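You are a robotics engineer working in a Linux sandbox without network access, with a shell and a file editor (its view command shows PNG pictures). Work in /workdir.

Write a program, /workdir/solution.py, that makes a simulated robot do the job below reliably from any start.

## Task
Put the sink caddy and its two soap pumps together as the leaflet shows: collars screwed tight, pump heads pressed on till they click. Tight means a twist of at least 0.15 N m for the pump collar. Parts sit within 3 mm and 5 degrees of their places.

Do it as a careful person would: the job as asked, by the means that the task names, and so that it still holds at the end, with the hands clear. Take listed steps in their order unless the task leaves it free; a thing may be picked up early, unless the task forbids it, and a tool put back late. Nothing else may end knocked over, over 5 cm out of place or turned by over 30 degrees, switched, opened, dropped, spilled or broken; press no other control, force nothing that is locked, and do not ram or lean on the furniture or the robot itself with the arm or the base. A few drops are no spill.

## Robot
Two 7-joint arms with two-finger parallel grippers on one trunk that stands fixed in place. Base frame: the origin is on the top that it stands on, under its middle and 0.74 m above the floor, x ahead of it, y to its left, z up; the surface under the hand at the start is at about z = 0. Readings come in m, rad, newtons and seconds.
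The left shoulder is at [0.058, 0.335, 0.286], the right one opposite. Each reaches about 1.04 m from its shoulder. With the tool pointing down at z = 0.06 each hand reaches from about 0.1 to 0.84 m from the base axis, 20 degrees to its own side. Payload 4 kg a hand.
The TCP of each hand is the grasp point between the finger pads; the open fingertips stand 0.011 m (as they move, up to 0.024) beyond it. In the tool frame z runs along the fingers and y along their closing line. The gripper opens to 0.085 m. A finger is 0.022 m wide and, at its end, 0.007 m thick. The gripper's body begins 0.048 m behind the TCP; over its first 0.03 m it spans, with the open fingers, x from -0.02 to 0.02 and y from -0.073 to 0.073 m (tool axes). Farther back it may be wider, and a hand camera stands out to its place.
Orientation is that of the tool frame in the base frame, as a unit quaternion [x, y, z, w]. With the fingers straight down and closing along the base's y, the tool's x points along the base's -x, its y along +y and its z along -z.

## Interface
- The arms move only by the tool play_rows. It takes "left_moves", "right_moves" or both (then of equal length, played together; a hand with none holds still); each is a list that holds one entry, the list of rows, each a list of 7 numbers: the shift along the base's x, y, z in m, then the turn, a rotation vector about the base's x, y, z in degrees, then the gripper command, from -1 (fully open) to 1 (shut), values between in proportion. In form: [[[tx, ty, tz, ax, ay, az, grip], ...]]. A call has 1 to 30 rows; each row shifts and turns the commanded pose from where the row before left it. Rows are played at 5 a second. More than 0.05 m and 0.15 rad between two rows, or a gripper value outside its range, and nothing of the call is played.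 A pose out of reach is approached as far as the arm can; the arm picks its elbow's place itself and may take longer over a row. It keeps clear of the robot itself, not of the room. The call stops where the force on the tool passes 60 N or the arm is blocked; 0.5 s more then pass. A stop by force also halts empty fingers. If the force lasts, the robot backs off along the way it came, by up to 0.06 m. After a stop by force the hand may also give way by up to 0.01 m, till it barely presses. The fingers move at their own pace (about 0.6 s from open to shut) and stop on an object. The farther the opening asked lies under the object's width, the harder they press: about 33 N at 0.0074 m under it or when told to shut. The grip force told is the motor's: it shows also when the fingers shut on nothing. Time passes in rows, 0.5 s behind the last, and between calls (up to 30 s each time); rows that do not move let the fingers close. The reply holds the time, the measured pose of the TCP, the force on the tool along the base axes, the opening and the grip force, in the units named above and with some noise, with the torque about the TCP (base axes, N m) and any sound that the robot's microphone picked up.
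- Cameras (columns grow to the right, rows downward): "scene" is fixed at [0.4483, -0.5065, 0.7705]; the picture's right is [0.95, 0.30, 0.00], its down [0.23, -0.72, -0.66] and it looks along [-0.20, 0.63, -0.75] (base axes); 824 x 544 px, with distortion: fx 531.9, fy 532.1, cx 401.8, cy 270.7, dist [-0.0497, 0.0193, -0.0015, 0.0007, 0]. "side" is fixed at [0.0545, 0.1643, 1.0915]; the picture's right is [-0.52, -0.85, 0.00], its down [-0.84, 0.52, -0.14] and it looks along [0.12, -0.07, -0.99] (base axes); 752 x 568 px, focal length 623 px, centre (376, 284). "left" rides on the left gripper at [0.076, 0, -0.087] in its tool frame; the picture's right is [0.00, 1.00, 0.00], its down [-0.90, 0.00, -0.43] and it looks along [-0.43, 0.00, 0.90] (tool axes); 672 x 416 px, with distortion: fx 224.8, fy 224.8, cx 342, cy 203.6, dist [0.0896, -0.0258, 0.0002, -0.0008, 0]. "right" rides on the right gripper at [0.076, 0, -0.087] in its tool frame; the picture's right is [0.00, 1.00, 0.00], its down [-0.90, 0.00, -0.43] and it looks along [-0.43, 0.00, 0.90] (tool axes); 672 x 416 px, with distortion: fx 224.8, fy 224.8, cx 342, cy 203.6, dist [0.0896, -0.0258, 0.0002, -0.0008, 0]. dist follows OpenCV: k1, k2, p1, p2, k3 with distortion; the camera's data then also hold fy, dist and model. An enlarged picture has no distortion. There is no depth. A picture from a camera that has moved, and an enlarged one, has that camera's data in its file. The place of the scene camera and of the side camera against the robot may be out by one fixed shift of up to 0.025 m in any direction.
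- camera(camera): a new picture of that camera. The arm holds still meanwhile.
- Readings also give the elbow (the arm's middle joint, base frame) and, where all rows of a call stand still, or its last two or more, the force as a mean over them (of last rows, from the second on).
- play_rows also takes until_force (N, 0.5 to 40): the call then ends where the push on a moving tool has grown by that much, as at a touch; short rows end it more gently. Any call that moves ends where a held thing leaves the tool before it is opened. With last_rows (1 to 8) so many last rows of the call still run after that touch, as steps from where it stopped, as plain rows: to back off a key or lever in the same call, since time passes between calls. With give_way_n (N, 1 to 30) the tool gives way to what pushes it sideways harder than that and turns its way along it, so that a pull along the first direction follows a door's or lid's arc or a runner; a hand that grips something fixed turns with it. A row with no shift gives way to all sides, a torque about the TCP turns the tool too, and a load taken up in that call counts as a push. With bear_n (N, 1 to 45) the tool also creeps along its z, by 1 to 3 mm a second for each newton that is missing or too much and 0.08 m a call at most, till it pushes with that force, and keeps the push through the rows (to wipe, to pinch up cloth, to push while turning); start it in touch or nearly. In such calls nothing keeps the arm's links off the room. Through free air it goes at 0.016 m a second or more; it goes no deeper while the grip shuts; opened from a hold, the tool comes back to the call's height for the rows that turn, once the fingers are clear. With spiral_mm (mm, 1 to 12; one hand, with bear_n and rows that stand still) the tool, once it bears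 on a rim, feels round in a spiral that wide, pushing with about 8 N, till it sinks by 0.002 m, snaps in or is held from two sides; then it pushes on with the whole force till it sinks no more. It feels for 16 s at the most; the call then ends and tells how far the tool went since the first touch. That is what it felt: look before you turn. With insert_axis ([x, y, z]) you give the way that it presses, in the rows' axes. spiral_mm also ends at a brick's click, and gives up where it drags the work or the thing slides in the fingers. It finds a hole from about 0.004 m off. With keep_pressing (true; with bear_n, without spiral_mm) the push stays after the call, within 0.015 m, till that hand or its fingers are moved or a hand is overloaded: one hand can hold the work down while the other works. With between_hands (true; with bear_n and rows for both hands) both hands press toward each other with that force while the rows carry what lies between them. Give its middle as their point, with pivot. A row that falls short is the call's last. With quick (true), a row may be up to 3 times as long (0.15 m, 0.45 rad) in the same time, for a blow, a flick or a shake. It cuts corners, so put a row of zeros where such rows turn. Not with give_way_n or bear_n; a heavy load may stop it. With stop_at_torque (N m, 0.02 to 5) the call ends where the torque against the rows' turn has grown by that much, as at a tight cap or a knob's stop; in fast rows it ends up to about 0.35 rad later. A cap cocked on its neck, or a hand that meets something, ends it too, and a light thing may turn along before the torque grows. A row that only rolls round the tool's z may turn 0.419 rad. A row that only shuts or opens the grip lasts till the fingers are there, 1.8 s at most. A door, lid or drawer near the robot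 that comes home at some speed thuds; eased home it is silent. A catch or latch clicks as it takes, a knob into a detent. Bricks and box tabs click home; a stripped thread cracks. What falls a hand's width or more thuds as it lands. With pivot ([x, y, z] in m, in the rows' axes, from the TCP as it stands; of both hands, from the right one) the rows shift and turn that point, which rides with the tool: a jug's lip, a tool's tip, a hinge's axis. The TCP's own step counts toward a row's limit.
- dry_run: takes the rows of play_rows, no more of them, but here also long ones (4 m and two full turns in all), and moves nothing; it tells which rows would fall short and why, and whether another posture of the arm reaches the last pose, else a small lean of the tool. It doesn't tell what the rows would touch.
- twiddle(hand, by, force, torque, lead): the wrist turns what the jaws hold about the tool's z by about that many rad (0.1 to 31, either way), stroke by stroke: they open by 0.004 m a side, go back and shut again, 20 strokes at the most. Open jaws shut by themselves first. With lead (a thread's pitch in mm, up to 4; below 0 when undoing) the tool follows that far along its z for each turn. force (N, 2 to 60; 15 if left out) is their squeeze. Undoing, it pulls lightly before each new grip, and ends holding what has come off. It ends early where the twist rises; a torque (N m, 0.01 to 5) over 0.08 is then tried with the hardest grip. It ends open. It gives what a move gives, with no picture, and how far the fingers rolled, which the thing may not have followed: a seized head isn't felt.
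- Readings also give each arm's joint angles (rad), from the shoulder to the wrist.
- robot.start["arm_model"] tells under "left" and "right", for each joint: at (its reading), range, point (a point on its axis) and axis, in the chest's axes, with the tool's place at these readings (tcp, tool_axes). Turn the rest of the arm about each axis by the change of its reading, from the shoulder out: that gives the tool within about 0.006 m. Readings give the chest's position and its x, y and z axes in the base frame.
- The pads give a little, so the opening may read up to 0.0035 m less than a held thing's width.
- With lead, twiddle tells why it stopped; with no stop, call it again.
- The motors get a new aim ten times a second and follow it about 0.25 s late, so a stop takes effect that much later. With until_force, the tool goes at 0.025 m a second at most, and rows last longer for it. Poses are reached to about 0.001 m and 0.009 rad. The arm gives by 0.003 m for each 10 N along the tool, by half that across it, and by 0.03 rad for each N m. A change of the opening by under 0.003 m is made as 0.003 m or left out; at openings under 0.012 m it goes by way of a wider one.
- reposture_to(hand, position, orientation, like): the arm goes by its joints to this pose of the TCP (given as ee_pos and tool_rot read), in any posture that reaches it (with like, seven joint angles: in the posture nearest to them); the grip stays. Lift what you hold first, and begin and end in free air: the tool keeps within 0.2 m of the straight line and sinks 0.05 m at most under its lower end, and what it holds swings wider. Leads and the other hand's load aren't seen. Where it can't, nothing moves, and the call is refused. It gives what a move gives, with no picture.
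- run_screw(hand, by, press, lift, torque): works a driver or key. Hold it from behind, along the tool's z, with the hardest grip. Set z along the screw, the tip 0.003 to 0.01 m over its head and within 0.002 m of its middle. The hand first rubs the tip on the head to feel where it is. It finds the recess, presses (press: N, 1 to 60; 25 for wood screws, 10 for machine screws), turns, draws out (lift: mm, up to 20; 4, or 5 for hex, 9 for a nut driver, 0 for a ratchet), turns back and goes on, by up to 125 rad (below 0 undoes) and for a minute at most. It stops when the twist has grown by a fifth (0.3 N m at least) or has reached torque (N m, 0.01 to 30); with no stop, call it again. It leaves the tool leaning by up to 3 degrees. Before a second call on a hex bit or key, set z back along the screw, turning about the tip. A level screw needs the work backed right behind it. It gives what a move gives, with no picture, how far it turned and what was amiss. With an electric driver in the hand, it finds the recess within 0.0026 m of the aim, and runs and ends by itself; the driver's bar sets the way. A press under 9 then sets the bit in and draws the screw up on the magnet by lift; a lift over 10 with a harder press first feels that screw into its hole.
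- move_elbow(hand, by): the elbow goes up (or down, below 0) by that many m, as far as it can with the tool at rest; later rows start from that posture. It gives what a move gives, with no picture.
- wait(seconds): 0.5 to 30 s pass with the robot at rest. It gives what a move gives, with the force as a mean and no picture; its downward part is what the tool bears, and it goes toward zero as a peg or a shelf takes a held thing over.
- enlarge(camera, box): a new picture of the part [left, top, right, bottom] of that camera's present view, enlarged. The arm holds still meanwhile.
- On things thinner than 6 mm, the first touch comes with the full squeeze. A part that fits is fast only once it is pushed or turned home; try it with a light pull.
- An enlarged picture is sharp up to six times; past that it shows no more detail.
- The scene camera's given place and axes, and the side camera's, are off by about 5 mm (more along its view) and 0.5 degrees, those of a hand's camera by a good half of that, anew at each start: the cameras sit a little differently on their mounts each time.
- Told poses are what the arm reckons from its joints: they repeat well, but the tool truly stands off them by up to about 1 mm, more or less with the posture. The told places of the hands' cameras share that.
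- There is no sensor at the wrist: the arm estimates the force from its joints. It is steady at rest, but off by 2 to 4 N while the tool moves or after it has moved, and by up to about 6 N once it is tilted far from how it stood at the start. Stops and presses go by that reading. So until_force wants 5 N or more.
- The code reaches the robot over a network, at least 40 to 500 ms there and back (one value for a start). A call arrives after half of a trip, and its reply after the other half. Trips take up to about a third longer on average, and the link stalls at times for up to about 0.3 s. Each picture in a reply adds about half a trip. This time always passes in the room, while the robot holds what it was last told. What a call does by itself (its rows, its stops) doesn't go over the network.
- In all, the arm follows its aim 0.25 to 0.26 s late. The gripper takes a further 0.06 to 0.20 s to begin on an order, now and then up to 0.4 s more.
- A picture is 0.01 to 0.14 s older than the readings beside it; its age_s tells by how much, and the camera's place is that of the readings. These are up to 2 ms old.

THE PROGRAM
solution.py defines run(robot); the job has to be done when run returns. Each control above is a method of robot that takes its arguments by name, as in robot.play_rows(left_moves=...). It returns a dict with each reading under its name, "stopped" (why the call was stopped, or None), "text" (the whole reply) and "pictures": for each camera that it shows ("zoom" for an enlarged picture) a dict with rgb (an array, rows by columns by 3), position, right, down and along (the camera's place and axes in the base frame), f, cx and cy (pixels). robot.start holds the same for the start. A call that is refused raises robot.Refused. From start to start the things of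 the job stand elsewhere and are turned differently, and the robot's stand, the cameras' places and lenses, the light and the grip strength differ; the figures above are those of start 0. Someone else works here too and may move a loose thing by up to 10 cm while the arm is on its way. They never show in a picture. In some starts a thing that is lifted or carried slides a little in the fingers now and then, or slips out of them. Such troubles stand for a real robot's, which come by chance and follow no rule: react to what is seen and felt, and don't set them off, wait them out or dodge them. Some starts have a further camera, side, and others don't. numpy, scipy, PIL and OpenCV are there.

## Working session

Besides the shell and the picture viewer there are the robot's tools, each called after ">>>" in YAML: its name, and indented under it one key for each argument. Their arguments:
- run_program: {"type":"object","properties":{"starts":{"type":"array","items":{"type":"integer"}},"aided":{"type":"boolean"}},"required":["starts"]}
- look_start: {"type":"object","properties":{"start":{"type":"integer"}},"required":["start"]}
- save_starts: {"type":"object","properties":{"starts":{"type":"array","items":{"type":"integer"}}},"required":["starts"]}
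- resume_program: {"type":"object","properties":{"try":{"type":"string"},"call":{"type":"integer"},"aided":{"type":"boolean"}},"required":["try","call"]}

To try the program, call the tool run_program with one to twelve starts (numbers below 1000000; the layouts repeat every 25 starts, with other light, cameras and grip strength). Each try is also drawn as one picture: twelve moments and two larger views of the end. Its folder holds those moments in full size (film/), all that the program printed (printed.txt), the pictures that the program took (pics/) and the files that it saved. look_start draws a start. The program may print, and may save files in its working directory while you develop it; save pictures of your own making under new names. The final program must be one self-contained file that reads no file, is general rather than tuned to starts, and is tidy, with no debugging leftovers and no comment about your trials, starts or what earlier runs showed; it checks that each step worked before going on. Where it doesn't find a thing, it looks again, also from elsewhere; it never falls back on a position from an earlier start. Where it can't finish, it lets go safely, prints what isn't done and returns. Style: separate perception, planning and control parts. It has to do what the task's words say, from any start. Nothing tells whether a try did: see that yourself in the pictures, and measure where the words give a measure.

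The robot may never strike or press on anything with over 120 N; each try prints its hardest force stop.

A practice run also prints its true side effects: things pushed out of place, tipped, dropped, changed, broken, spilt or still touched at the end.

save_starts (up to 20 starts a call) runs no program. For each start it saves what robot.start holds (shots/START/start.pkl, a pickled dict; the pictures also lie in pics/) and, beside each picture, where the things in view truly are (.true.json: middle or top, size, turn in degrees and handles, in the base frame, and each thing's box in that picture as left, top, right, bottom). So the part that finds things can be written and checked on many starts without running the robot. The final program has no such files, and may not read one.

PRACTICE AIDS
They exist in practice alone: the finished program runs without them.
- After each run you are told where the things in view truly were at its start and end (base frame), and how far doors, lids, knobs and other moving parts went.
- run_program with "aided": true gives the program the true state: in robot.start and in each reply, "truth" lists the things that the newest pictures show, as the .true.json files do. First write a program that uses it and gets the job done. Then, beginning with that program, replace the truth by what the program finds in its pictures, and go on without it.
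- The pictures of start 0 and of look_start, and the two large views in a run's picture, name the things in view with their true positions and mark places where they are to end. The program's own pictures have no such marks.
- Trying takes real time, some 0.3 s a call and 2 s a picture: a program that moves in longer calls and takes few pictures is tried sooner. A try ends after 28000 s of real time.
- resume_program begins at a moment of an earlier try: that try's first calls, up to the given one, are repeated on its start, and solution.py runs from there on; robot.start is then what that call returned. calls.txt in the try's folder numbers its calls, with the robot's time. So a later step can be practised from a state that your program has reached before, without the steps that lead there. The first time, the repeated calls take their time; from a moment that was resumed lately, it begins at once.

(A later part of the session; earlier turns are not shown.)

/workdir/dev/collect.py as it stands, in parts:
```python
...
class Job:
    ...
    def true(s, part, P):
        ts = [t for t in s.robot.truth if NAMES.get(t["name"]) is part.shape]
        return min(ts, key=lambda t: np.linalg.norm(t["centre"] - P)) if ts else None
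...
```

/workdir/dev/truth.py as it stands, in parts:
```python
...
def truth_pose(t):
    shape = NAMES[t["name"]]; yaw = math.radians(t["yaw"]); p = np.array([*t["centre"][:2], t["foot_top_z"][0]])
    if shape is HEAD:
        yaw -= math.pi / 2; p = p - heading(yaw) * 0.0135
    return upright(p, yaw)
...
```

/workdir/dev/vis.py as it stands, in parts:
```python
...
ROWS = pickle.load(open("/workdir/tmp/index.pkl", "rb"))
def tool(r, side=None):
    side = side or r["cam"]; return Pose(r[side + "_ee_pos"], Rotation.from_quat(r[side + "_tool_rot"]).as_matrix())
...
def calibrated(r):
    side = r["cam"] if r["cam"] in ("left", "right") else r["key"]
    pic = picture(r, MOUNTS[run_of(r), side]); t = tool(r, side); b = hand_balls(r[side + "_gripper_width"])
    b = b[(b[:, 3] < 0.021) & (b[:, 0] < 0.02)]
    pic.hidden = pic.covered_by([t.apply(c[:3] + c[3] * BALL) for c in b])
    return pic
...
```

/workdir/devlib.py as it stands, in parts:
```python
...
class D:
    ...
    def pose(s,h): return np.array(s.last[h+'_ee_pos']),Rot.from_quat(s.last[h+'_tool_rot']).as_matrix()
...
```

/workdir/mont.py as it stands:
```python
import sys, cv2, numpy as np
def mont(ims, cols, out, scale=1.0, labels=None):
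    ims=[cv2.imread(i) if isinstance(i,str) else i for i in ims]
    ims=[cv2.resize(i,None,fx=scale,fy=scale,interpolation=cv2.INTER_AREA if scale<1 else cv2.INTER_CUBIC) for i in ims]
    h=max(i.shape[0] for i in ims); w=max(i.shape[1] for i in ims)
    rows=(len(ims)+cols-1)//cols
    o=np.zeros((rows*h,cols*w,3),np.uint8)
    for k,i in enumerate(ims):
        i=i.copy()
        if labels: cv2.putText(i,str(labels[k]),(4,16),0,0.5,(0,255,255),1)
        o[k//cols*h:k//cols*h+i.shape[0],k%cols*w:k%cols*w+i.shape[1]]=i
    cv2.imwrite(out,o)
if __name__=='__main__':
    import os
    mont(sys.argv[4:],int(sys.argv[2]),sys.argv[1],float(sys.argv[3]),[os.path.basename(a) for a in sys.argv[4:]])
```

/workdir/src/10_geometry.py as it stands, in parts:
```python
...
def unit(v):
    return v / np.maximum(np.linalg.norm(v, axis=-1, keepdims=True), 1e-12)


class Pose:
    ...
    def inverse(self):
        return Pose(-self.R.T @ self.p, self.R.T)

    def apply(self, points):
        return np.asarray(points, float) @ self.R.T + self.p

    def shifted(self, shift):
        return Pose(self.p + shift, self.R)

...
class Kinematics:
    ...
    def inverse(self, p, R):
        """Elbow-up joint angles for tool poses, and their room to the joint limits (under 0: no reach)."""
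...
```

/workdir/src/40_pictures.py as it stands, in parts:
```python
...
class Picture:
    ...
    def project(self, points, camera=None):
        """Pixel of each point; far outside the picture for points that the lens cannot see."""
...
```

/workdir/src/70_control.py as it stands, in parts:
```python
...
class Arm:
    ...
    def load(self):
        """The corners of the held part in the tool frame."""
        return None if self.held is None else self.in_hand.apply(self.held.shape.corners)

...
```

```bash
cd /workdir; cat src/60_planning.py dev/collect.py dev/log.py dev/truth.py dev/offline.py dev/rec.py
```

```text
# ======================================================================================
# Planning
# ======================================================================================

TRAVEL_HEIGHT = 0.135
TRAVEL_GAP = 0.02
FINGER_PLAY = 0.014
RELEASE_PLAY = 0.008
PITCHES = np.radians([0, -15, 15, -30, 30, -45, 45, -60, 60, -75, 75, -90, 90, -105, 105, -120, 120, -135, 135])


class Trouble(Exception):
    """A step did not go as planned."""


class Grasp:
    """A way to hold a part: the tool's pose in the part's frame."""

    def __init__(self, shape, hold, pitch, side):
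        self.shape, self.hold, self.pitch, self.side = shape, hold, pitch, side
        axes = tool_axes(side, pitch)
        height = hold + 0.008 * abs(math.cos(pitch)) + 0.011 * abs(math.sin(pitch))
        self.tool = Pose(UP * height - axes[:, 2] * (fingertip(shape.width) - 0.008), axes)

    @property
    def family(self):
        """Grasps of one family cannot be told apart once the part is in the hand."""
        period = 2 * math.pi / self.shape.repeats if self.shape.repeats else None
        return self.hold, self.pitch, round(wrap(self.side, period), 2) if period else 0


@functools.cache
def grasps_of(shape):
    if shape is HEAD:
        sides = np.radians([0, 30, 150, 180, 210, 330])
    else:
        sides = shape.turns()
    return [Grasp(shape, hold, pitch, side) for hold in shape.holds for pitch in PITCHES for side in sides]


class Dock:
    """Where one hand takes or leaves a part: the tool's pose there and the way out, ending in free air."""

    def __init__(self, arm, grasp, way, cost):
        self.arm, self.grasp, self.way, self.cost = arm, grasp, way, cost

    @property
    def hover(self):
        return self.way[-1]


class Planner:
    """Finds grasps, places and paths that keep clear of everything known."""

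    def __init__(self, world, arms):
        self.world, self.arms = world, arms
        self.random = np.random.default_rng(0)
        self.refused = []
        self.visited = {arm.side: [] for arm in arms}

    # ---- clearance ----

    @staticmethod
    def body(arm, q, opening, load=None):
        """Centres, radii and least gaps of the balls that cover hand, load and links at these joint angles."""
        p, R, joints, _ = arm.kinematics.forward(q)
        balls = hand_balls(opening)
        if load is not None:
            balls = np.r_[balls, np.c_[load, np.zeros(len(load)), np.full(len(load), 0.001)]]
        links = [joints[:, 1] + s * (joints[:, 3] - joints[:, 1]) for s in (0.45, 0.6, 0.75, 0.9)]
        links += [joints[:, 3] + s * (joints[:, 5] - joints[:, 3]) for s in np.linspace(0, 1, 7)]
        centres = np.concatenate([p[:, None] + balls[:, :3] @ R.transpose(0, 2, 1), np.stack(links, 1)], 1)
        return (centres, np.r_[balls[:, 3], np.full(len(links), LINK_RADIUS + 0.008)],
                np.r_[balls[:, 4], np.full(len(links), 0.012)])

    def other(self, arm):
        return self.arms[1 - self.arms.index(arm)]

    def gaps(self, arm, q, opening, load=None, ignore=(), other_arm=False):
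        """Each ball's room to spare toward the obstacles, and its height over the table."""
        centres, radii, least = self.body(arm, q, opening, load)
        distance = self.world.distance(centres, ignore)
        if other_arm:
            other = self.other(arm)
            balls, sizes, _ = self.body(other, other.joints[None], other.opening, other.load)
            big = sizes > 0.01
            apart = spatial.distance.cdist(centres.reshape(-1, 3), balls[0, big]) - sizes[big] - 0.02
            distance = np.minimum(distance, apart.min(1).reshape(distance.shape))
        return distance - radii - least, centres[..., 2] - radii - least

    def strain(self, arm, poses, opening, load=None, ignore=(), other_arm=False):
        """How awkward each pose is for this arm; infinite where it cannot be taken."""
        p, R = np.array([pose.p for pose in poses]), np.array([pose.R for pose in poses])
        cost = np.full(len(poses), np.inf)
        q, room = arm.kinematics.inverse(p, R)
        for side, pose in self.refused:
            if side == arm.side:
                alike = (np.linalg.norm(p - pose.p, axis=1) < 0.04) & (np.sum(R * pose.R, (1, 2)) > 2.9)
                room[alike] = -1
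        reached = np.flatnonzero(room > 0.04)
        for rows in np.array_split(reached, 1 + len(reached) // 400) if len(reached) else ():
            gap, height = self.gaps(arm, q[rows], opening, load, ignore, other_arm)
            near = np.exp(-np.maximum(gap, 0) / 0.006)
            crowding = 0.03 * near.sum(1) + 0.4 * near[:, :FINGERTIP_BALLS].max(1) + 2 * near[:, FINGERTIP_BALLS:].max(1)
            posture = 2 * np.exp(-room[rows] / 0.1) + 0.6 * np.exp(-(q[rows, 1] / 0.15) ** 2)
            cost[rows] = np.where((gap.min(1) > 0) & (height.min(1) > -0.002), crowding + posture, np.inf)
        return cost

    # ---- taking and leaving parts ----

    def docks(self, arm, part, pose, play, grasps=None, ignore=(), depth=0.01, mouth=0.0):
        """The ways in which this arm can reach the part at `pose` and draw it out, cheapest first.

        The part slides `depth` straight up out of its seat; `mouth` is the height that it must clear.
        """
        shape = part.shape
        found = [(grasp, pose @ grasp.tool) for grasp in grasps or grasps_of(shape)]
        found = [(g, tool) for g, tool in found if abs(tool.R[2, 1]) < 0.2 and tool.R[2, 2] < 0.05]
        if not found:
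            return []
        opening = min(shape.width + play, WIDEST_OPENING)
        costs = self.strain(arm, [tool for _, tool in found], opening, ignore=(part, *ignore))
        bottom = pose.apply(shape.corners)[:, 2].min()
        rise = max(TRAVEL_HEIGHT, mouth + 0.03) - bottom
        docks = []
        for slant in (0, 1):
            ways = []
            for (grasp, tool), cost in zip(found, costs):
                if np.isfinite(cost) and (not slant or 0.3 < -tool.R[2, 2] < 0.98):
                    out = tool.R[:, 2] / tool.R[2, 2] if slant else UP
                    free = tool.raised(depth)
                    ways.append(Dock(arm, grasp, [tool, free, free.shifted(out * (rise - depth))], cost + slant))
            for share in (1, 0.6, 0.3, 0.1) if ways else ():
                more = self.strain(arm, [d.way[1].toward(d.way[2], share) for d in ways], opening, ignore=(part,))
                for dock, cost in zip(ways, more):
                    dock.cost += cost / 4
                ways = [dock for dock in ways if np.isfinite(dock.cost)]
                if not ways:
                    break
            for dock in ways:
                tilt = math.acos(min(1, -dock.way[0].R[2, 2]))
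                dock.cost += 1.2 * tilt + 0.3 * shape.holds.index(dock.grasp.hold)
            docks += [dock for dock in ways if not slant or self.carries_clear(dock, part)]
        return sorted(docks, key=lambda dock: dock.cost)

    def carries_clear(self, dock, part):
        corners = dock.grasp.tool.inverse().apply(part.shape.corners)
        swept = np.array([dock.way[1].toward(dock.way[2], s).apply(corners) for s in np.linspace(0, 1, 8)])
        return self.world.distance(swept, (part,)).min() > 0.003

    @staticmethod
    def best_pair(picks, puts):
        """The cheapest pick and put that share the hand and the hold, or None."""
        cheapest = {}
        for put in reversed(puts):
            cheapest[put.arm.side, put.grasp.family] = put
        pairs = [(pick, cheapest[key]) for pick in picks if (key := (pick.arm.side, pick.grasp.family)) in cheapest]
        return min(pairs, key=lambda pair: pair[0].cost + pair[1].cost, default=None)

    # ---- paths ----

    def glide(self, arm, a, b):
        """Joint angles at short steps from a to b."""
        return np.linspace(a, b, 3 + int(np.abs(b - a) @ [50, 50, 20, 35, 15, 15, 8]))

    def way_points(self, arm, start, goal):
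        """Poses worth passing through between two poses."""
        poses = [pose.raised(h) for pose in (start, goal) for h in (0.04, 0.08, 0.14, 0.22)]
        poses += [pose.shifted(-pose.R[:, 2] * back) for pose in (start, goal) for back in (0.05, 0.12)]
        shoulder = arm.kinematics.shoulder
        bearings = [math.atan2(*(pose.p - shoulder)[1::-1]) for pose in (start, goal)]
        for _ in range(120):
            bearing = self.random.uniform(min(bearings) - 0.5, max(bearings) + 0.5)
            p = shoulder * [1, 1, 0] + heading(bearing) * (0.17 + 0.42 * self.random.random() ** 1.5)
            axes = tool_axes(bearing + self.random.uniform(-2.6, 2.6))
            poses.append(Pose(p + UP * self.random.uniform(0.2, 0.48), axes))
        return poses + self.visited[arm.side][-30:]

    def route(self, arm, goal, other_arm=True):
        """Joint angles of the corners of a free path to the goal, or None."""
        ends, room = arm.kinematics.inverse(np.array([arm.aim.p, goal.p]), np.array([arm.aim.R, goal.R]))
        if room[1] <= 0:
            return None

        def margins(q):
            gap, height = self.gaps(arm, q, arm.opening, arm.load, other_arm=other_arm)
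            return gap.min(1), height.min(1)

        at_ends = margins(ends)
        least_gap = min(TRAVEL_GAP, at_ends[0].min() - 0.003)
        least_height = min(TRAVEL_HEIGHT, at_ends[1].min()) - 0.012

        def free(q):
            gap, height = margins(q)
            return (gap > least_gap) & (height > least_height)

        if free(self.glide(arm, *ends)).all():
            self.visited[arm.side].append(arm.aim)
            return list(ends)
        poses = self.way_points(arm, arm.aim, goal)
        q, room = arm.kinematics.inverse(np.array([w.p for w in poses]), np.array([w.R for w in poses]))
        q = q[room > 0.06]
        nodes = np.r_[ends, q[free(q)]]
        lengths = spatial.distance.cdist(*[nodes * [0.4, 0.5, 0, 0.35, 0.2, 0.2, 0.06]] * 2) + 0.02
        lengths[0, 1] = lengths[1, 0] = 0
        checked = set()
        while len(checked) < 400:
            _, before = csgraph.dijkstra(lengths, indices=0, return_predecessors=True)
            path = [1]
            while path[0] > 0:
                path.insert(0, before[path[0]])
            if path[0] < 0:
                return None
            for i, j in zip(path, path[1:]):
                if (i, j) not in checked:
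                    checked.add((i, j))
                    if not free(self.glide(arm, nodes[i], nodes[j])).all():
                        lengths[i, j] = lengths[j, i] = 0
                        break
            else:
                self.visited[arm.side] += [Pose(*pose) for pose in zip(*arm.kinematics.forward(nodes[path[:-1]])[:2])]
                return list(nodes[path])
        return None

    def parking(self, arm):
        """Poses, best first, where an idle arm stands aside on its own side."""
        shoulder = arm.kinematics.shoulder
        outward = math.copysign(math.pi / 2, shoulder[1])
        options = [(bearing, reach, height) for bearing in np.radians([0, -20, 20, -40, 40, -60, 60])
                   for reach in (0.36, 0.26) for height in (0.33, 0.42)]
        poses = [Pose(shoulder * [1, 1, 0] + heading(outward + b) * r + UP * h, tool_axes(outward + b))
                 for b, r, h in options]
        cost = self.strain(arm, poses, WIDEST_OPENING) * 3 + [abs(b) + h - r for b, r, h in options]
        return [poses[i] for i in np.argsort(cost) if np.isfinite(cost[i])]

import json, glob, os, pickle, re
class Recorder:
    """wraps robot: stores every picture with readings and truth"""
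    def __init__(s, robot): s._r = robot; s.n = 0; s.tag = "start"; s.truth = []; s.start = robot.start; s.Refused = robot.Refused; s.last = robot.start; os.makedirs("rec", exist_ok=True); s.save(robot.start, "start")
    def save(s, r, cam):
        d = {k: v for k, v in r.items() if k not in ("text",)}; d["tag"] = s.tag; d["cam"] = cam
        d["pictures"] = {c: {**p, "rgb": cv2.imencode(".png", p["rgb"], [cv2.IMWRITE_PNG_COMPRESSION, 1])[1]} for c, p in r["pictures"].items()}
        pickle.dump(d, open("rec/%03d.pkl" % s.n, "wb")); s.n += 1
    def __getattr__(s, name):
        f = getattr(s._r, name)
        def g(**k):
            r = f(**k)
            if r.get("truth"): s.truth = r["truth"]
            if "heard" in r["text"]: log("HEARD", [l for l in r["text"].split("\n") if "heard" in l])
            if r.get("pictures"): s.save({**{a: b for a, b in s.last.items() if a.startswith(("left", "right"))}, **r}, k.get("camera"))
            if "left_ee_pos" in r: s.last = r
            return r
        return g
class Job:
    def __init__(s, robot):
        s.robot = robot = Recorder(robot)
        s.k = int(re.search(r"start(\d+)", os.getcwd()).group(1)) % 25
        s.arms = [Arm(robot, side) for side in ("left", "right")]
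        s.world = World([a.kinematics.shoulder for a in s.arms], Room())
        s.planner = Planner(s.world, s.arms); s.eyes = Eyes(robot, s.arms, s.world); s.active = None
    def survey(s):
        sv = Survey(s.world, s.planner, s.eyes); seen = {}
        for pic, _ in s.world.room.views: sv.note(pic)
        for n in range(12):
            for arm, pose in sv.best_views():
                try: s.travel(arm, pose); break
                except OutOfReach as e: log("view", e)
            else: break
            s.robot.tag = "survey"; pic = s.eyes.wide(arm); s.world.room.add(pic, s.eyes.palettes[arm.side]); sv.note(pic)
            for t in list(s.robot.truth):
                key = (t["name"], round(t["centre"][0] * 30), round(t["centre"][1] * 30)); uv = pic.project(np.array(t["centre"]))
                if t["name"] != "leaflet" and seen.get(key, 0) < 1 and pic.inside(uv, 15) and not pic.lookup(pic.hidden, uv) and np.linalg.norm(t["centre"] - pic.camera.p) < 0.62:
                    seen[key] = seen.get(key, 0) + 1; s.robot.tag = "zoom " + t["name"]
                    s.eyes.close(arm, np.array(t["centre"]) + np.random.uniform(-0.015, 0.015, 3), max(0.055, max(t["size"]) / 2 + 0.02))
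        th = {}
        for f in glob.glob(f"/workdir/shots/{s.k}/pics/*.true.json"):
            for t in json.load(open(f))["things"]: th[t["name"], tuple(t["centre"])] = t
        s.world.parts = [Part(NAMES[t["name"]], truth_pose(t)) for _, t in sorted(th.items()) if t["name"] in NAMES]
        b = np.mean([p.pose.p for p in s.world.of_shape(BARREL)], 0); g = np.mean([p.pose.p for p in s.world.of_shape(PLUNGER)], 0)
        s.world.parts.append(Part(STAND, upright((b + g) / 2 * [1, 1, 0], math.atan2(*(b - g)[1::-1]))))
        s.world.room.carve([(p.pose.apply(sol.corners())[:, None] + 0.004 * BALL).reshape(-1, 3) for p in s.world.parts for sol in p.shape.solids])
        r = s.world.room; im = np.dstack([r.table * 60, r.bare * 90, np.clip(r.heights * 700 + 60 * (r.heights > 0), 0, 255)]).astype(np.uint8)
        cv2.imwrite("room.png", im[::-1, ::-1]); log("surveyed", n, "wall", r.wall)
    def use(s, arm):
        other = s.planner.other(arm)
        if s.active is not arm:
            for pose in s.planner.parking(other):
                try: s.travel(other, pose); break
                except OutOfReach as e: log("park", e)
            s.active = arm
    def travel(s, arm, goal):
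        arm.straighten_elbow()
        route = s.planner.route(arm, goal)
        if route is None:
            s.planner.refused.append((arm.side, goal)); raise OutOfReach("no route")
        try: arm.follow(route, goal)
        except OutOfReach as e:
            log("SHORT", e, arm.pose.p, goal.p, arm.joints, route[-1]); s.planner.refused.append((arm.side, goal)); raise
        log("travel", arm.side, len(route), goal.p, "dq", np.abs(arm.joints - route[-1]).max().round(2))
    def docks(s, part, pose, play, **k):
        return sorted([d for a in s.arms for d in s.planner.docks(a, part, pose, play, **k)], key=lambda d: d.cost)
    def true(s, part, P):
        ts = [t for t in s.robot.truth if NAMES.get(t["name"]) is part.shape]
        return min(ts, key=lambda t: np.linalg.norm(t["centre"] - P)) if ts else None
    def look(s, arm, part, tag):
        s.robot.tag = tag + " " + part.shape.name; s.eyes.close(arm, part.pose.apply(part.shape.corners[::3]), 0.012)
        t = s.true(part, part.middle)
        if t is None or np.linalg.norm(truth_pose(t).p - part.pose.p) > 0.035: s.robot.tag = "wide"; s.eyes.wide(arm); t = s.true(part, part.middle)
        if t is None: log("not in view", part.shape.name); return
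        new = truth_pose(t); moved = np.linalg.norm(new.p - part.pose.p)
        if moved > 0.13: log("not in view (far)", part.shape.name); return
        if moved > 0.003: log("MOVED", tag, part.shape.name, part.pose.p, t)
        part.pose = new if part.shape.repeats else upright(new.p, part.pose.yaw)
        if moved > 0.01: raise Trouble("moved")
    def in_hand(s, arm, tag):
        part = arm.held; pose = arm.pose @ arm.in_hand
        s.robot.tag = tag + " " + part.shape.name; s.eyes.close(arm, pose.apply(part.shape.corners[::3]), 0.012)
        t = s.true(part, pose.apply(part.shape.middle))
        if t is None: s.robot.tag = "wide"; s.eyes.wide(arm); t = s.true(part, pose.apply(part.shape.middle))
        if t: d = (truth_pose(t).p - pose.p) @ arm.pose.R; log("SLID" if np.abs(d).max() > 0.0025 or t["tilt"] > 3 else "held", tag, part.shape.name, d, "tilt", t["tilt"])
    def exercise(s, part):
        dock = (s.docks(part, part.pose, FINGER_PLAY, depth={BARREL: 0.065, PLUNGER: 0.02}.get(part.shape, 0.01)) or [None])[0]
        if not dock: log("NO DOCK", part.shape.name, part.pose.p); return
        log("plan", part.shape.name, part.pose.p, dock.arm.side, round(dock.grasp.pitch, 2), round(dock.cost, 2))
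        arm = dock.arm; s.use(arm); arm.set_opening(part.shape.width + FINGER_PLAY); s.travel(arm, dock.hover)
        old = part.pose; s.look(arm, part, "hover")
        way = [part.pose @ old.inverse() @ w for w in dock.way]
        top = part.pose.p[2] + part.shape.height
        near = way[1].toward(way[2], np.clip((top + 0.045 - way[1].p[2]) / (way[2].p[2] - way[1].p[2]), 0, 1))
        arm.move(near); s.look(arm, part, "near")
        if arm.feel(way[1], 8, 0.008) or arm.feel(way[0], 8, 0.008): log("TOUCH on descent", arm.pose.p, way[0].p, arm.force); arm.move(way[0])
        arm.set_opening(0)
        log("grip", part.shape.name, arm.opening, arm.force)
        if abs(arm.opening - part.shape.width) > 0.004:
            s.robot.tag = "wide"; s.eyes.wide(arm); log("MISSED", s.true(part, part.middle)); arm.set_opening(part.shape.width + FINGER_PLAY); arm.move(way[1], way[2]); return
        home = part.pose
        arm.held, arm.in_hand, part.pose = part, dock.grasp.tool.inverse(), None
        try:
            arm.move(way[1], step=0.012); arm.move(way[2]); s.in_hand(arm, "lifted")
            ds = s.planner.docks(arm, part, s.world.of_shape(CADDY)[0].pose @ upright([0, 0, 0.13]), RELEASE_PLAY, mouth=0.15, grasps=[g for g in grasps_of(part.shape) if g.family == dock.grasp.family])
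            if ds:
                s.travel(arm, ds[0].hover); s.in_hand(arm, "carried"); s.travel(arm, way[2])
            s.in_hand(arm, "back"); arm.move(way[1]); arm.feel(way[0].raised(-0.002), 6)
            if arm.pose.p[2] > way[0].p[2] + 0.004: log("put back short", arm.pose.p - way[0].p); arm.feel(way[0].raised(-0.002), 12)
            part.pose, arm.held = home, None
            arm.set_opening(part.shape.width + RELEASE_PLAY); arm.move(way[1], way[2])
        except Slipped as e:
            log("SLIPPED", e, arm.pose.p); arm.held = None; s.robot.wait(seconds=3); s.robot.tag = "fallen " + part.shape.name
            arm.set_opening(0.085); s.eyes.wide(arm); t = s.true(part, arm.pose.p); log("FELL", t)
            if not t or np.hypot(*(t["centre"] - arm.pose.p)[:2]) > 0.3: s.robot.camera(camera="scene"); t = s.true(part, arm.pose.p); log("FELL scene", t)
            if t:
                part.pose = truth_pose(t); s.eyes.close(arm, np.array(t["centre"]), 0.07)
def run(robot):
    j = Job(robot)
    arm = j.arms[0]
    for arm in j.arms:
        for w in (0.04, 0.0, 0.085):
            arm.set_opening(w); j.robot.tag = "fingers"
            tip = fingertip(arm.opening)
            for y in ((-1, 1) if w > 0.06 else (0,)):
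                j.eyes.close(arm, arm.pose.apply([[0.011, (y or k) * (arm.opening / 2 + 0.004), tip - b] for b in (0, 0.0375) for k in (-1, 1)]), 0.012)
    j.survey()
    for shape in (AMBER_BOTTLE, GREEN_BOTTLE, BARREL, SPRING, PLUNGER, COLLAR, HEAD, CUP, BRUSH):
        for part in j.world.of_shape(shape):
            for attempt in range(3):
                try: j.exercise(part); break
                except Trouble as e:
                    log("TROUBLE", repr(e))
                    if any(a.held for a in j.arms): return

import time as _time
_T0 = _time.time()
np.set_printoptions(precision=4, suppress=True, linewidth=200)
def log(*a):
    with open("log.txt", "a") as f:
        print("%5.0f %4.0f" % (_time.time() - _T0, _time.process_time()), *a, file=f)

NAMES = {"sink caddy": CADDY, "amber soap bottle": AMBER_BOTTLE, "green soap bottle": GREEN_BOTTLE, "pump barrel": BARREL,
         "pump spring": SPRING, "pump plunger": PLUNGER, "pump collar": COLLAR, "pump head": HEAD, "brush cup": CUP, "pot brush": BRUSH}
def truth_pose(t):
    shape = NAMES[t["name"]]; yaw = math.radians(t["yaw"]); p = np.array([*t["centre"][:2], t["foot_top_z"][0]])
    if shape is HEAD:
        yaw -= math.pi / 2; p = p - heading(yaw) * 0.0135
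    return upright(p, yaw)
class TruthRoom:
    def __init__(s, boxes, wall): s.boxes, s.wall = boxes, wall
    def distance(s, p):
        d = [s.wall[1] - p @ heading(s.wall[0])]
        for pose, half in s.boxes:
            q = (p - pose.p) @ pose.R
            d.append(np.maximum(Block([-half[0], -half[1], 0], [half[0], half[1], half[2]]).distance(q), 0))
        return np.minimum.reduce(d)
from vis import *
class FakeRobot:
    Refused = Exception
    def __init__(s, run): s.start = load(records(run)[0])
_c = {}
def rig(run):
    if run not in _c:
        robot = FakeRobot(run); arms = [Arm(robot, side) for side in ("left", "right")]
        world = World([a.kinematics.shoulder for a in arms], Room()); eyes = Eyes.__new__(Eyes); eyes.arms = arms; eyes.world = world
        eyes.mounts = {a.side: MOUNTS[run, a.side] for a in arms}; _c[run] = (arms, world, eyes)
    return _c[run]
def developed(r):
    arms, world, eyes = rig(run_of(r)); d = load(r["file"])
    for a in arms: a.read(d)
    side = r["cam"] if r["cam"] in ("left", "right") else r["key"]
    return eyes.develop(d["pictures"][r["key"]], {a.side: a for a in arms}.get(side))
"""offline access to recordings"""
import pickle, glob, sys, os, json
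import numpy as np, cv2
sys.path.insert(0, "/workdir")
def source(*extra):
    files = ["src/00_head.py", "dev/log.py"] + sorted(glob.glob("/workdir/src/[1-7]*.py")) + ["dev/truth.py", *extra]
    g = {}
    for f in files:
        f = f if f.startswith("/") else "/workdir/" + f
        exec(compile(open(f).read(), f, "exec"), g)
    g["log"] = print
    return g
def load(f):
    d = pickle.load(open(f, "rb"))
    for p in d["pictures"].values(): p["rgb"] = cv2.imdecode(p["rgb"], 1)
    return d
def records(run): return sorted(glob.glob(f"/workdir/runs/{run}/rec/*.pkl"))
```

```bash
cd /workdir; cat dev/job1.py dev/vis.py dev/t_held.py dev/index.py; ls runs; ls shots/0 shots/0/pics; python3 -c "
import json
d=json.load(open('shots/0/pics/000_scene.true.json'))
print(d.keys())
for t in d['things']: print(t)
"
```

```text
import json, glob, os, pickle, re
class Job:
    def __init__(s, robot):
        s.robot = robot
        k = int(re.search(r"start(\d+)", os.getcwd()).group(1)) % 25
        log(list(robot.start), robot.start["t"])
        if robot.start["t"] > 0:
            st = pickle.load(open(f"/workdir/shots/{k}/start.pkl", "rb")); real = robot.start
            class R: start = st
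            s.arms = [Arm(R, side) for side in ("left", "right")]
            for a in s.arms: a.robot = robot; a.read(real); a.aim = a.pose; a.squeeze = 1 - 2 * a.opening / 0.085
        else:
            s.arms = [Arm(robot, side) for side in ("left", "right")]
        th = {}
        for f in glob.glob(f"/workdir/shots/{k}/pics/*.true.json"):
            for t in json.load(open(f))["things"]: th[t["name"], tuple(t["centre"])] = t
        boxes = [(upright([*t["centre"][:2], 0], math.radians(t["yaw"] + 90)), (0.097, 0.21, 0.265)) for t in th.values() if t["name"] == "leaflet"]
        if k == 0: boxes = [(upright([0.58, 0.45, 0], 0), (0.097, 0.43, 0.265))]
        s.world = World([a.kinematics.shoulder for a in s.arms], TruthRoom(boxes, (0 if k not in (3, 5) else -0.9, 0.72)))
        s.world.parts = [Part(NAMES[t["name"]], truth_pose(t)) for _, t in sorted(th.items()) if t["name"] in NAMES]
        b = np.mean([p.pose.p for p in s.world.of_shape(BARREL)], 0); g = np.mean([p.pose.p for p in s.world.of_shape(PLUNGER)], 0)
        s.world.parts.append(Part(STAND, upright((b + g) / 2 * [1, 1, 0], math.atan2(*(b - g)[1::-1]))))
        s.planner = Planner(s.world, s.arms); s.active = None
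        s.caddy = s.world.of_shape(CADDY)[0]
        s.scene = robot.camera(camera="scene")["pictures"]["scene"]
    def spy(s, P, half=0.05):
        c = s.scene; q = np.array([c["right"], c["down"], c["along"]]) @ (np.array(P) - c["position"]); u, v = c["cx"] + c["f"] * q[0] / q[2], c["cy"] + c["f"] * q[1] / q[2]; h = half / q[2] * c["f"]
        try: r = s.robot.enlarge(camera="scene", box=[int(u - h * 1.5), int(v - h), int(u + h * 1.5), int(v + h)])
        except s.robot.Refused: return
        s.tell(r, P)
    def tell(s, r, P):
        log("  truth", [(t["name"][-7:], t["centre"], t["foot_top_z"], t["yaw"], t["tilt"]) for t in r.get("truth", []) if np.hypot(*(t["centre"][:2] - P[:2])) < 0.03])
    def look(s, arm, part):
        r = s.robot.camera(camera=arm.side)
        ts = [t for t in r["truth"] if NAMES.get(t["name"]) is part.shape]
        if not ts: log("not in view", part.shape.name); return
        t = min(ts, key=lambda t: np.linalg.norm(truth_pose(t).p - part.pose.p)); new = truth_pose(t)
        moved = np.linalg.norm(new.p - part.pose.p)
        if moved > 0.12: log("not in view (far)", part.shape.name); return
        if moved > 0.003: log("MOVED", part.shape.name, part.pose.p, t)
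        if not part.shape.repeats: new = upright(new.p, part.pose.yaw)
        part.pose = new
        if moved > 0.01: raise Trouble("moved")
    def use(s, arm):
        other = s.planner.other(arm)
        if s.active is not arm:
            for pose in s.planner.parking(other):
                try: s.travel(other, pose); break
                except OutOfReach as e: log("park", e)
            s.active = arm
    def travel(s, arm, goal):
        arm.straighten_elbow()
        route = s.planner.route(arm, goal)
        if route is None:
            s.planner.refused.append((arm.side, goal)); raise OutOfReach("no route")
        try: arm.follow(route, goal)
        except OutOfReach:
            log("short", arm.pose.p, goal.p, arm.joints); s.planner.refused.append((arm.side, goal)); raise
        log("travel", arm.side, len(route), goal.p, "dq", np.abs(arm.joints - route[-1]).max().round(2))
    def docks(s, part, pose, play, **k):
        return sorted([d for a in s.arms for d in s.planner.docks(a, part, pose, play, **k)], key=lambda d: d.cost)
    def take(s, part, dock):
        arm = dock.arm; s.use(arm)
        arm.set_opening(part.shape.width + FINGER_PLAY)
        s.travel(arm, dock.hover)
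        old = part.pose; s.look(arm, part)
        way = [part.pose @ old.inverse() @ w for w in dock.way]
        arm.move(way[1].raised(0.02) if dock.way[1].p[0] == dock.way[2].p[0] else way[1], step=0.025)
        if arm.feel(way[0], 8, 0.008): log("touched on descent", arm.pose.p, way[0].p, arm.force); arm.move(way[0])
        arm.set_opening(0)
        log("grip", part.shape.name, arm.opening, arm.force)
        if abs(arm.opening - part.shape.width) > 0.004:
            arm.set_opening(part.shape.width + FINGER_PLAY); arm.move(way[1], way[2]); raise Trouble("missed")
        arm.held, arm.in_hand, part.pose = part, dock.grasp.tool.inverse(), None
        arm.move(way[1], step=0.012); arm.move(way[2])
    def put(s, dock, mouth, entry):
        arm = dock.arm; part = arm.held
        arm.in_hand = dock.grasp.tool.inverse()
        s.travel(arm, dock.hover)
        r = s.robot.camera(camera=arm.side); s.tell(r, dock.way[0].p); log("  expected", (arm.pose @ arm.in_hand).p)
        goal = dock.way[0]
        arm.move(goal.raised(entry + 0.008), step=0.02)
        hit = arm.feel(goal.raised(-0.002))
        log("feel", hit, "short by", (arm.pose.p - goal.p), arm.force)
        return hit
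    def release(s, dock):
        arm = dock.arm; part = arm.held
        part.pose, arm.held = arm.pose @ arm.in_hand, None
        arm.set_opening(part.shape.width + RELEASE_PLAY)
        arm.move(arm.aim.raised(0.02), step=0.01); arm.move(dock.hover)
        s.tell(s.robot.camera(camera=arm.side), part.pose.p); s.spy(part.middle)
    def fetch(s, part, seat, mouth, ignore=(), depth=0.01):
        for attempt in range(4):
            picks = s.docks(part, part.pose, FINGER_PLAY, depth={BARREL: 0.065, PLUNGER: 0.02}.get(part.shape, 0.01))
            puts = s.docks(part, seat, RELEASE_PLAY, depth=mouth - seat.p[2] + 0.01, mouth=mouth, ignore=ignore)
            pair = s.planner.best_pair(picks, puts)
            log("plan", part.shape.name, len(picks), len(puts), pair and [(d.arm.side, round(d.grasp.pitch, 2), round(d.grasp.side, 2), round(d.cost, 2)) for d in pair])
            if not pair: raise Trouble("no plan")
            try: s.take(part, pair[0]); return pair[1]
            except Slipped: raise
            except Trouble as e: log("retry", e)
        raise Trouble("gave up")
    def seat(s, k, z, yaw=0):
        return s.caddy.pose @ upright([k * 0.077, 0, z], yaw)
    def nearest(s, shape):
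        return min((p for p in s.world.of_shape(shape) if not p.fitted), key=lambda p: -p.pose.p[0])
    def step(s, shape, k, z, mouth, yaw=0, spiral=True):
        part = s.nearest(shape); seat = s.seat(k, z, yaw)
        dock = s.fetch(part, seat, mouth)
        hit = s.put(dock, mouth, mouth - z)
        arm = dock.arm
        if hit and spiral and arm.pose.p[2] - dock.way[0].p[2] > max(0.004, mouth - z - 0.005):
            s.spy(seat.p + UP * (mouth - z))
            log("spiral", arm.press(8, rows=2, spiral_mm=3), arm.pose.p - dock.way[0].p, arm.force)
        return part, dock
    def resync(s):
        th = {}
        for cam in ("side", "scene"):
            for t in s.robot.camera(camera=cam)["truth"]: th[t["name"], tuple(t["centre"])] = t
        old = [p for p in s.world.parts if p.shape is STAND]
        s.world.parts = [Part(NAMES[t["name"]], truth_pose(t)) for _, t in sorted(th.items()) if t["name"] in NAMES] + old
        s.caddy = s.world.of_shape(CADDY)[0]
        for p in s.world.parts: p.fitted = CADDY.distance(s.caddy.pose.inverse().apply(p.pose.p) * [1, 1, 0]) <= 0
    def at(s, shape, P):
        return min(s.world.of_shape(shape), key=lambda p: np.linalg.norm((p.pose.p - P)[:2]) if p.pose else 9)
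    def raw(s, arm, name, **k):
        r = arm.read(getattr(s.robot, name)(**k)); arm.aim = arm.pose
        log(name, k, "->", r["stopped"], "|", [l for l in r["text"].split("\n") if not l.startswith(("left", "right", "chest", "truth"))][:8], arm.pose.p, round(arm.pose.yaw, 2), arm.joints[6], arm.opening, arm.force, arm.torque)
        return r
from rec import *
from mont import mont
G = source(); globals().update({k: v for k, v in G.items() if not k.startswith("__")})
ROWS = pickle.load(open("/workdir/tmp/index.pkl", "rb"))
def tool(r, side=None):
    side = side or r["cam"]; return Pose(r[side + "_ee_pos"], Rotation.from_quat(r[side + "_tool_rot"]).as_matrix())
def run_of(r): return r["file"].split("/")[3]
def picture(r, mount=None):
    data = load(r["file"])["pictures"][r["key"]]
    side = r["cam"] if r["cam"] in ("left", "right") else r["key"]
    if mount is None or side not in ("left", "right"): return Picture(data)
    t = tool(r, side); return Picture(data, t @ mount @ t.inverse())
def draw(pic, lines, pose, im=None, k=1, col=None):
    if im is None: im = cv2.resize((255 * (pic.rgb[..., ::-1] / 255.) ** 0.8).astype(np.uint8), None, fx=k, fy=k, interpolation=cv2.INTER_CUBIC)
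    px, n = lines.in_picture(pose, pic)
    for p, c in zip(px, lines.crisp):
        cv2.circle(im, tuple(np.rint(((p + 0.5) * k - 0.5) * 16).astype(int)), 16, col or ((0, 255, 0) if c else (255, 0, 255)), -1, cv2.LINE_AA, 4)
    return im
def crop(pic, lines, pose, size=460, show=True):
    px, n = lines.in_picture(pose, pic); lo, hi = px.min(0), px.max(0); c = (lo + hi) / 2; k = size / ((hi - lo).max() * 1.15)
    M = np.array([[k, 0, size / 2 - k * c[0]], [0, k, size / 2 - k * c[1]]])
    im = cv2.warpAffine((255 * (pic.rgb[..., ::-1] / 255.) ** 0.7).astype(np.uint8), M, (size, size), flags=cv2.INTER_CUBIC)
    if show:
        for p, cr in zip(px, lines.crisp): cv2.circle(im, tuple(np.rint((M @ [*p, 1]) * 16).astype(int)), 20, (0, 255, 0) if cr else (255, 0, 255), -1, cv2.LINE_AA, 4)
    return im
MOUNTS = {k: Pose(*v) for k, v in pickle.load(open("/workdir/tmp/mounts.pkl", "rb")).items()} if os.path.exists("/workdir/tmp/mounts.pkl") else {}
def calibrated(r):
    side = r["cam"] if r["cam"] in ("left", "right") else r["key"]
    pic = picture(r, MOUNTS[run_of(r), side]); t = tool(r, side); b = hand_balls(r[side + "_gripper_width"])
    b = b[(b[:, 3] < 0.021) & (b[:, 0] < 0.02)]
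    pic.hidden = pic.covered_by([t.apply(c[:3] + c[3] * BALL) for c in b])
    return pic
def cases(name, tags=("near", "hover", "zoom"), held=False):
    """(row, truth) pairs in which the named thing is the subject and lies inside the picture"""
    out = []
    for r in ROWS:
        if r["key"] != "zoom" or not r["tag"].startswith(tags) or r["cam"] not in ("left", "right"): continue
        D = r["data"]; R = np.array([D["right"], D["down"], D["along"]])
        for t in r["truth"]:
            if t["name"] != name: continue
            q = R @ (np.array(t["centre"]) - D["position"]); uv = q[:2] / q[2] * D["f"] + [D["cx"], D["cy"]]; s = D["f"] / q[2]
            inhand = np.linalg.norm(np.array(t["centre"]) - tool(r).p) < 0.06 and t["foot_top_z"][0] > 0.05
            if q[2] > 0 and (uv > 40).all() and (uv < [632, 376]).all() and inhand == held and t["tilt"] < 8: out.append((r, t, s))
    return out
def standing(pose, shape, slack=0.0015, yaw=1.5, tilt=0.3, dz=0.0007):
    return Belief(pose, Pose(pose.p), [slack, slack, dz], [tilt, tilt, yaw if shape.repeats else 1e-3])
def in_hand(pose, t, shape):
    return Belief(pose, Pose(pose.apply(shape.middle), t.R), [0.0012, 0.0006, 0.0012], [0.5, 1.5, 1.0 if shape.repeats else 0.5])
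from vis import *
np.set_printoptions(precision=2, suppress=True, linewidth=200)
ims = []; labs = []
for name in sys.argv[1].split(","):
    shape = NAMES[name]; out = []
    for r in ROWS:
        if r["key"] != "zoom" or not r["tag"].startswith(("lifted", "carried", "back")) or not r["tag"].endswith(shape.name): continue
        T = tool(r); ts = [t for t in r["truth"] if t["name"] == name and np.linalg.norm(np.array(t["centre"]) - T.p) < 0.08 and t["tilt"] < 1.5]
        if not ts: continue
        t = ts[0]; pic = calibrated(r); pic.hidden[:] = False; pose = truth_pose(t)
        y = T.inverse().apply(pose.apply(shape.middle))[1]; pose = pose.shifted(-y * T.R[:, 1])
        grip = T @ Pose(UP * (fingertip(shape.width) - 0.01)); row = []
        firm = best_match(shape, Belief(pose, grip, [0.0004, 0.0002, 0.0006], [0.2, 0.4, 0.5]), [pic], tries=1)
        off = pose.raised(0.006)
        bad = best_match(shape, Belief(off, grip, [0.0004, 0.0002, 0.0006], [0.2, 0.4, 0.5]), [pic], tries=1)
        slid = best_match(shape, Belief(off, grip, [0.0005, 0.0002, 0.0045], [0.2, 2.0, 0.5]), [pic])
        out.append([firm.support, bad.support, slid.support, *(T.R.T @ (firm.pose.p - pose.p) * 1000), *(T.R.T @ (slid.pose.p - pose.p) * 1000), firm.swell * 1000])
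        if len(out) in (1, 7, 14, 25) and slid.views: ims.append(crop(pic, slid.views[0][1], slid.pose, 380)); labs.append(name)
    out = np.array(out); print(name, len(out), "\n  med", np.median(out, 0), "\n  p10", np.percentile(out, 10, 0), "\n  p90", np.percentile(out, 90, 0))
mont(ims, 4, "/workdir/tmp/m%s.png" % sys.argv[2], 1, labs)
"""index of all recorded zoom pictures: which true things they show, how large and from what angle"""
from rec import *
g = source(); globals().update({k: v for k, v in g.items() if not k.startswith("__")})
rows = []
for f in sorted(glob.glob("/workdir/runs/01[57]_*/rec/*.pkl")):
    d = pickle.load(open(f, "rb"))
    for c, p in d["pictures"].items():
        rows.append(dict(file=f, cam=d["cam"], key=c, tag=d["tag"], data={k: v for k, v in p.items() if k != "rgb"}, truth=d.get("truth", []),
                         **{k: v for k, v in d.items() if k.startswith(("left_", "right_"))}))
pickle.dump(rows, open("/workdir/tmp/index.pkl", "wb")); print(len(rows))
001_start0
003_start0
004_start0
005_start25
006_start0
007_start0
008_start0
009_start100
009_start50
009_start75
010_start25
010_start50
010_start75
011_start75
012_start75
013_start75
014_start75
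015_start0
015_start26
016_start25
017_start27
017_start28
017_start29
017_start30
017_start31
017_start32
017_start33
017_start34
017_start35
017_start36
018_start75
shots/0:
pics
start.pkl

shots/0/pics:
000_left.json
000_left.png
000_left.true.json
000_right.json
000_right.png
000_right.true.json
000_scene.json
000_scene.png
000_scene.true.json
000_side.json
000_side.png
000_side.true.json
dict_keys(['time_s', 'things'])
{'name': 'sink caddy', 'centre': [0.3, 0.078, 0.018], 'size': [0.232, 0.08, 0.036], 'yaw': -168.0, 'tilt': 0, 'foot_top_z': [0.0, 0.036], 'box': [341, 266, 475, 322]}
{'name': 'amber soap bottle', 'centre': [0.216, 0.221, 0.052], 'size': [0.052, 0.052, 0.104], 'yaw': -105.0, 'tilt': 0, 'foot_top_z': [0.0, 0.104], 'box': [370, 192, 407, 248]}
{'name': 'pump barrel', 'centre': [0.224, -0.188, 0.072], 'size': [0.025, 0.025, 0.107], 'yaw': 153.0, 'tilt': 0, 'foot_top_z': [0.018, 0.125], 'box': [291, 371, 310, 398]}
{'name': 'pump spring', 'centre': [0.14, 0.229, 0.013], 'size': [0.012, 0.012, 0.026], 'yaw': -145.0, 'tilt': 0, 'foot_top_z': [0.0, 0.026], 'box': [352, 215, 358, 227]}
{'name': 'pump plunger', 'centre': [0.143, -0.147, 0.041], 'size': [0.012, 0.012, 0.054], 'yaw': 153.0, 'tilt': 0, 'foot_top_z': [0.014, 0.068], 'box': [265, 358, 274, 373]}
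{'name': 'green soap bottle', 'centre': [0.311, -0.231, 0.052], 'size': [0.052, 0.052, 0.104], 'yaw': -24.0, 'tilt': 0, 'foot_top_z': [0.0, 0.104], 'box': [324, 413, 379, 484]}
{'name': 'pump barrel', 'centre': [0.184, -0.168, 0.072], 'size': [0.025, 0.025, 0.107], 'yaw': 153.0, 'tilt': 0, 'foot_top_z': [0.018, 0.125], 'box': [272, 352, 291, 380]}
{'name': 'pump spring', 'centre': [0.415, -0.238, 0.013], 'size': [0.012, 0.012, 0.026], 'yaw': 7.0, 'tilt': 0, 'foot_top_z': [0.0, 0.026], 'box': [418, 477, 426, 491]}
{'name': 'pump plunger', 'centre': [0.108, -0.129, 0.041], 'size': [0.012, 0.012, 0.054], 'yaw': 153.0, 'tilt': 0, 'foot_top_z': [0.014, 0.068], 'box': [250, 342, 263, 363]}
{'name': 'brush cup', 'centre': [0.207, 0.382, 0.024], 'size': [0.052, 0.052, 0.048], 'yaw': 62.0, 'tilt': 0, 'foot_top_z': [0.0, 0.048], 'box': [396, 160, 420, 193]}
{'name': 'pot brush', 'centre': [0.374, 0.276, 0.041], 'size': [0.043, 0.043, 0.081], 'yaw': 76.0, 'tilt': 0, 'foot_top_z': [0.0, 0.081], 'box': [461, 200, 485, 242]}
{'name': 'pump collar', 'centre': [0.296, 0.287, 0.015], 'size': [0.033, 0.033, 0.03], 'yaw': 55.0, 'tilt': 0, 'foot_top_z': [0.0, 0.03], 'box': [428, 210, 436, 227]}
{'name': 'pump head', 'centre': [0.368, 0.349, 0.012], 'size': [0.026, 0.053, 0.024], 'yaw': -153.0, 'tilt': 0, 'foot_top_z': [0.0, 0.024], 'box': [473, 195, 486, 216]}
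{'name': 'pump collar', 'centre': [0.098, 0.074, 0.015], 'size': [0.033, 0.033, 0.03], 'yaw': -171.0, 'tilt': 0, 'foot_top_z': [0.0, 0.03], 'box': [294, 260, 315, 283]}
{'name': 'pump head', 'centre': [0.492, -0.011, 0.012], 'size': [0.026, 0.053, 0.024], 'yaw': -60.0, 'tilt': 0, 'foot_top_z': [0.0, 0.024], 'box': [491, 352, 524, 371]}
{'name': 'thumb nut', 'centre': [0.385, 0.608, 0.008], 'size': [0.026, 0.026, 0.016], 'yaw': 180.0, 'tilt': 0, 'foot_top_z': [0.0, 0.016], 'box': [507, 134, 513, 144]}
```

View /workdir/start0/pics/000_scene.png

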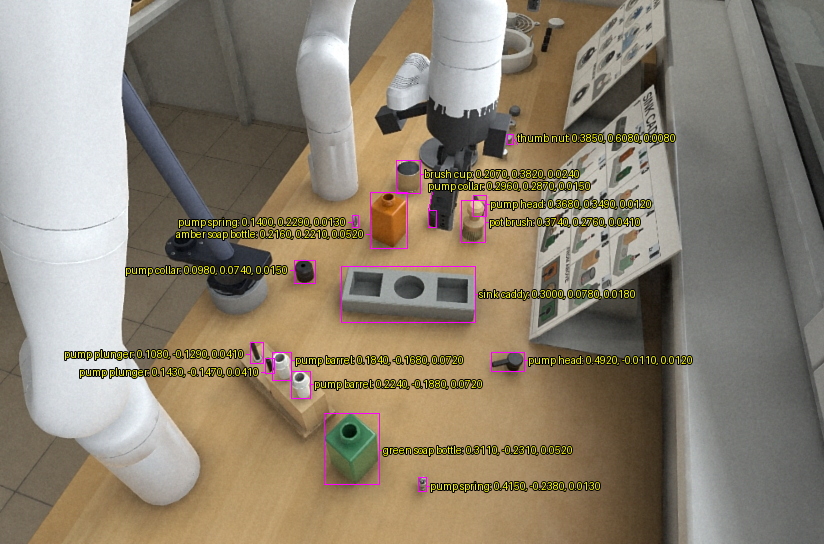

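```bash
cd /workdir/dev; cat > t_bar.py <<'EOF'
from vis import *
np.set_printoptions(precision=2, suppress=True, linewidth=200)
ims=[]; labs=[]
name = sys.argv[1]; shape = NAMES[name]; n=0
for r in ROWS:
    if r["key"] != "zoom" or not r["tag"].startswith(("lifted", "carried", "back")) or not r["tag"].endswith(shape.name): continue
    T = tool(r); ts = [t for t in r["truth"] if t["name"] == name and np.linalg.norm(np.array(t["centre"]) - T.p) < 0.08 and t["tilt"] < 1.0]
    if not ts: continue
    n+=1
    if n % 7: continue
    t = ts[0]; pic = calibrated(r); pose = truth_pose(t)
    y = T.inverse().apply(pose.apply(shape.middle))[1]; pose = pose.shifted(-y * T.R[:, 1])
    # unwrap onto the plane that faces the camera through the axis
    toward = unit((pic.camera.p - pose.p) * [1,1,0]); right = np.cross(UP, toward)
    k = 7000; zs = np.arange(0.125, -0.015, -1/k); xs = np.arange(-0.02, 0.02, 1/k)
    P = pose.p + xs[None,:,None]*right + zs[:,None,None]*UP
    uv = pic.project(P).astype(np.float32)
    im = cv2.remap((255*(pic.rgb[...,::-1]/255.)**0.8).astype(np.uint8), uv, None, cv2.INTER_CUBIC)
    for z in range(0, 120, 10): 
        v = int((0.125 - z/1000)*k); cv2.line(im, (0,v),(25,v),(0,255,0),1); cv2.putText(im,str(z),(0,v-2),0,0.4,(0,255,0))
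    for x in (-9,9,-12.5,12.5): u=int((0.02+x/1000)*k); im[::12,u]=(0,0,255)
    ims.append(im)
cv2.imwrite("/workdir/tmp/m1.png", np.hstack(ims[:6]))
EOF
python3 t_bar.py "pump barrel"
```

```text
(no output)
```

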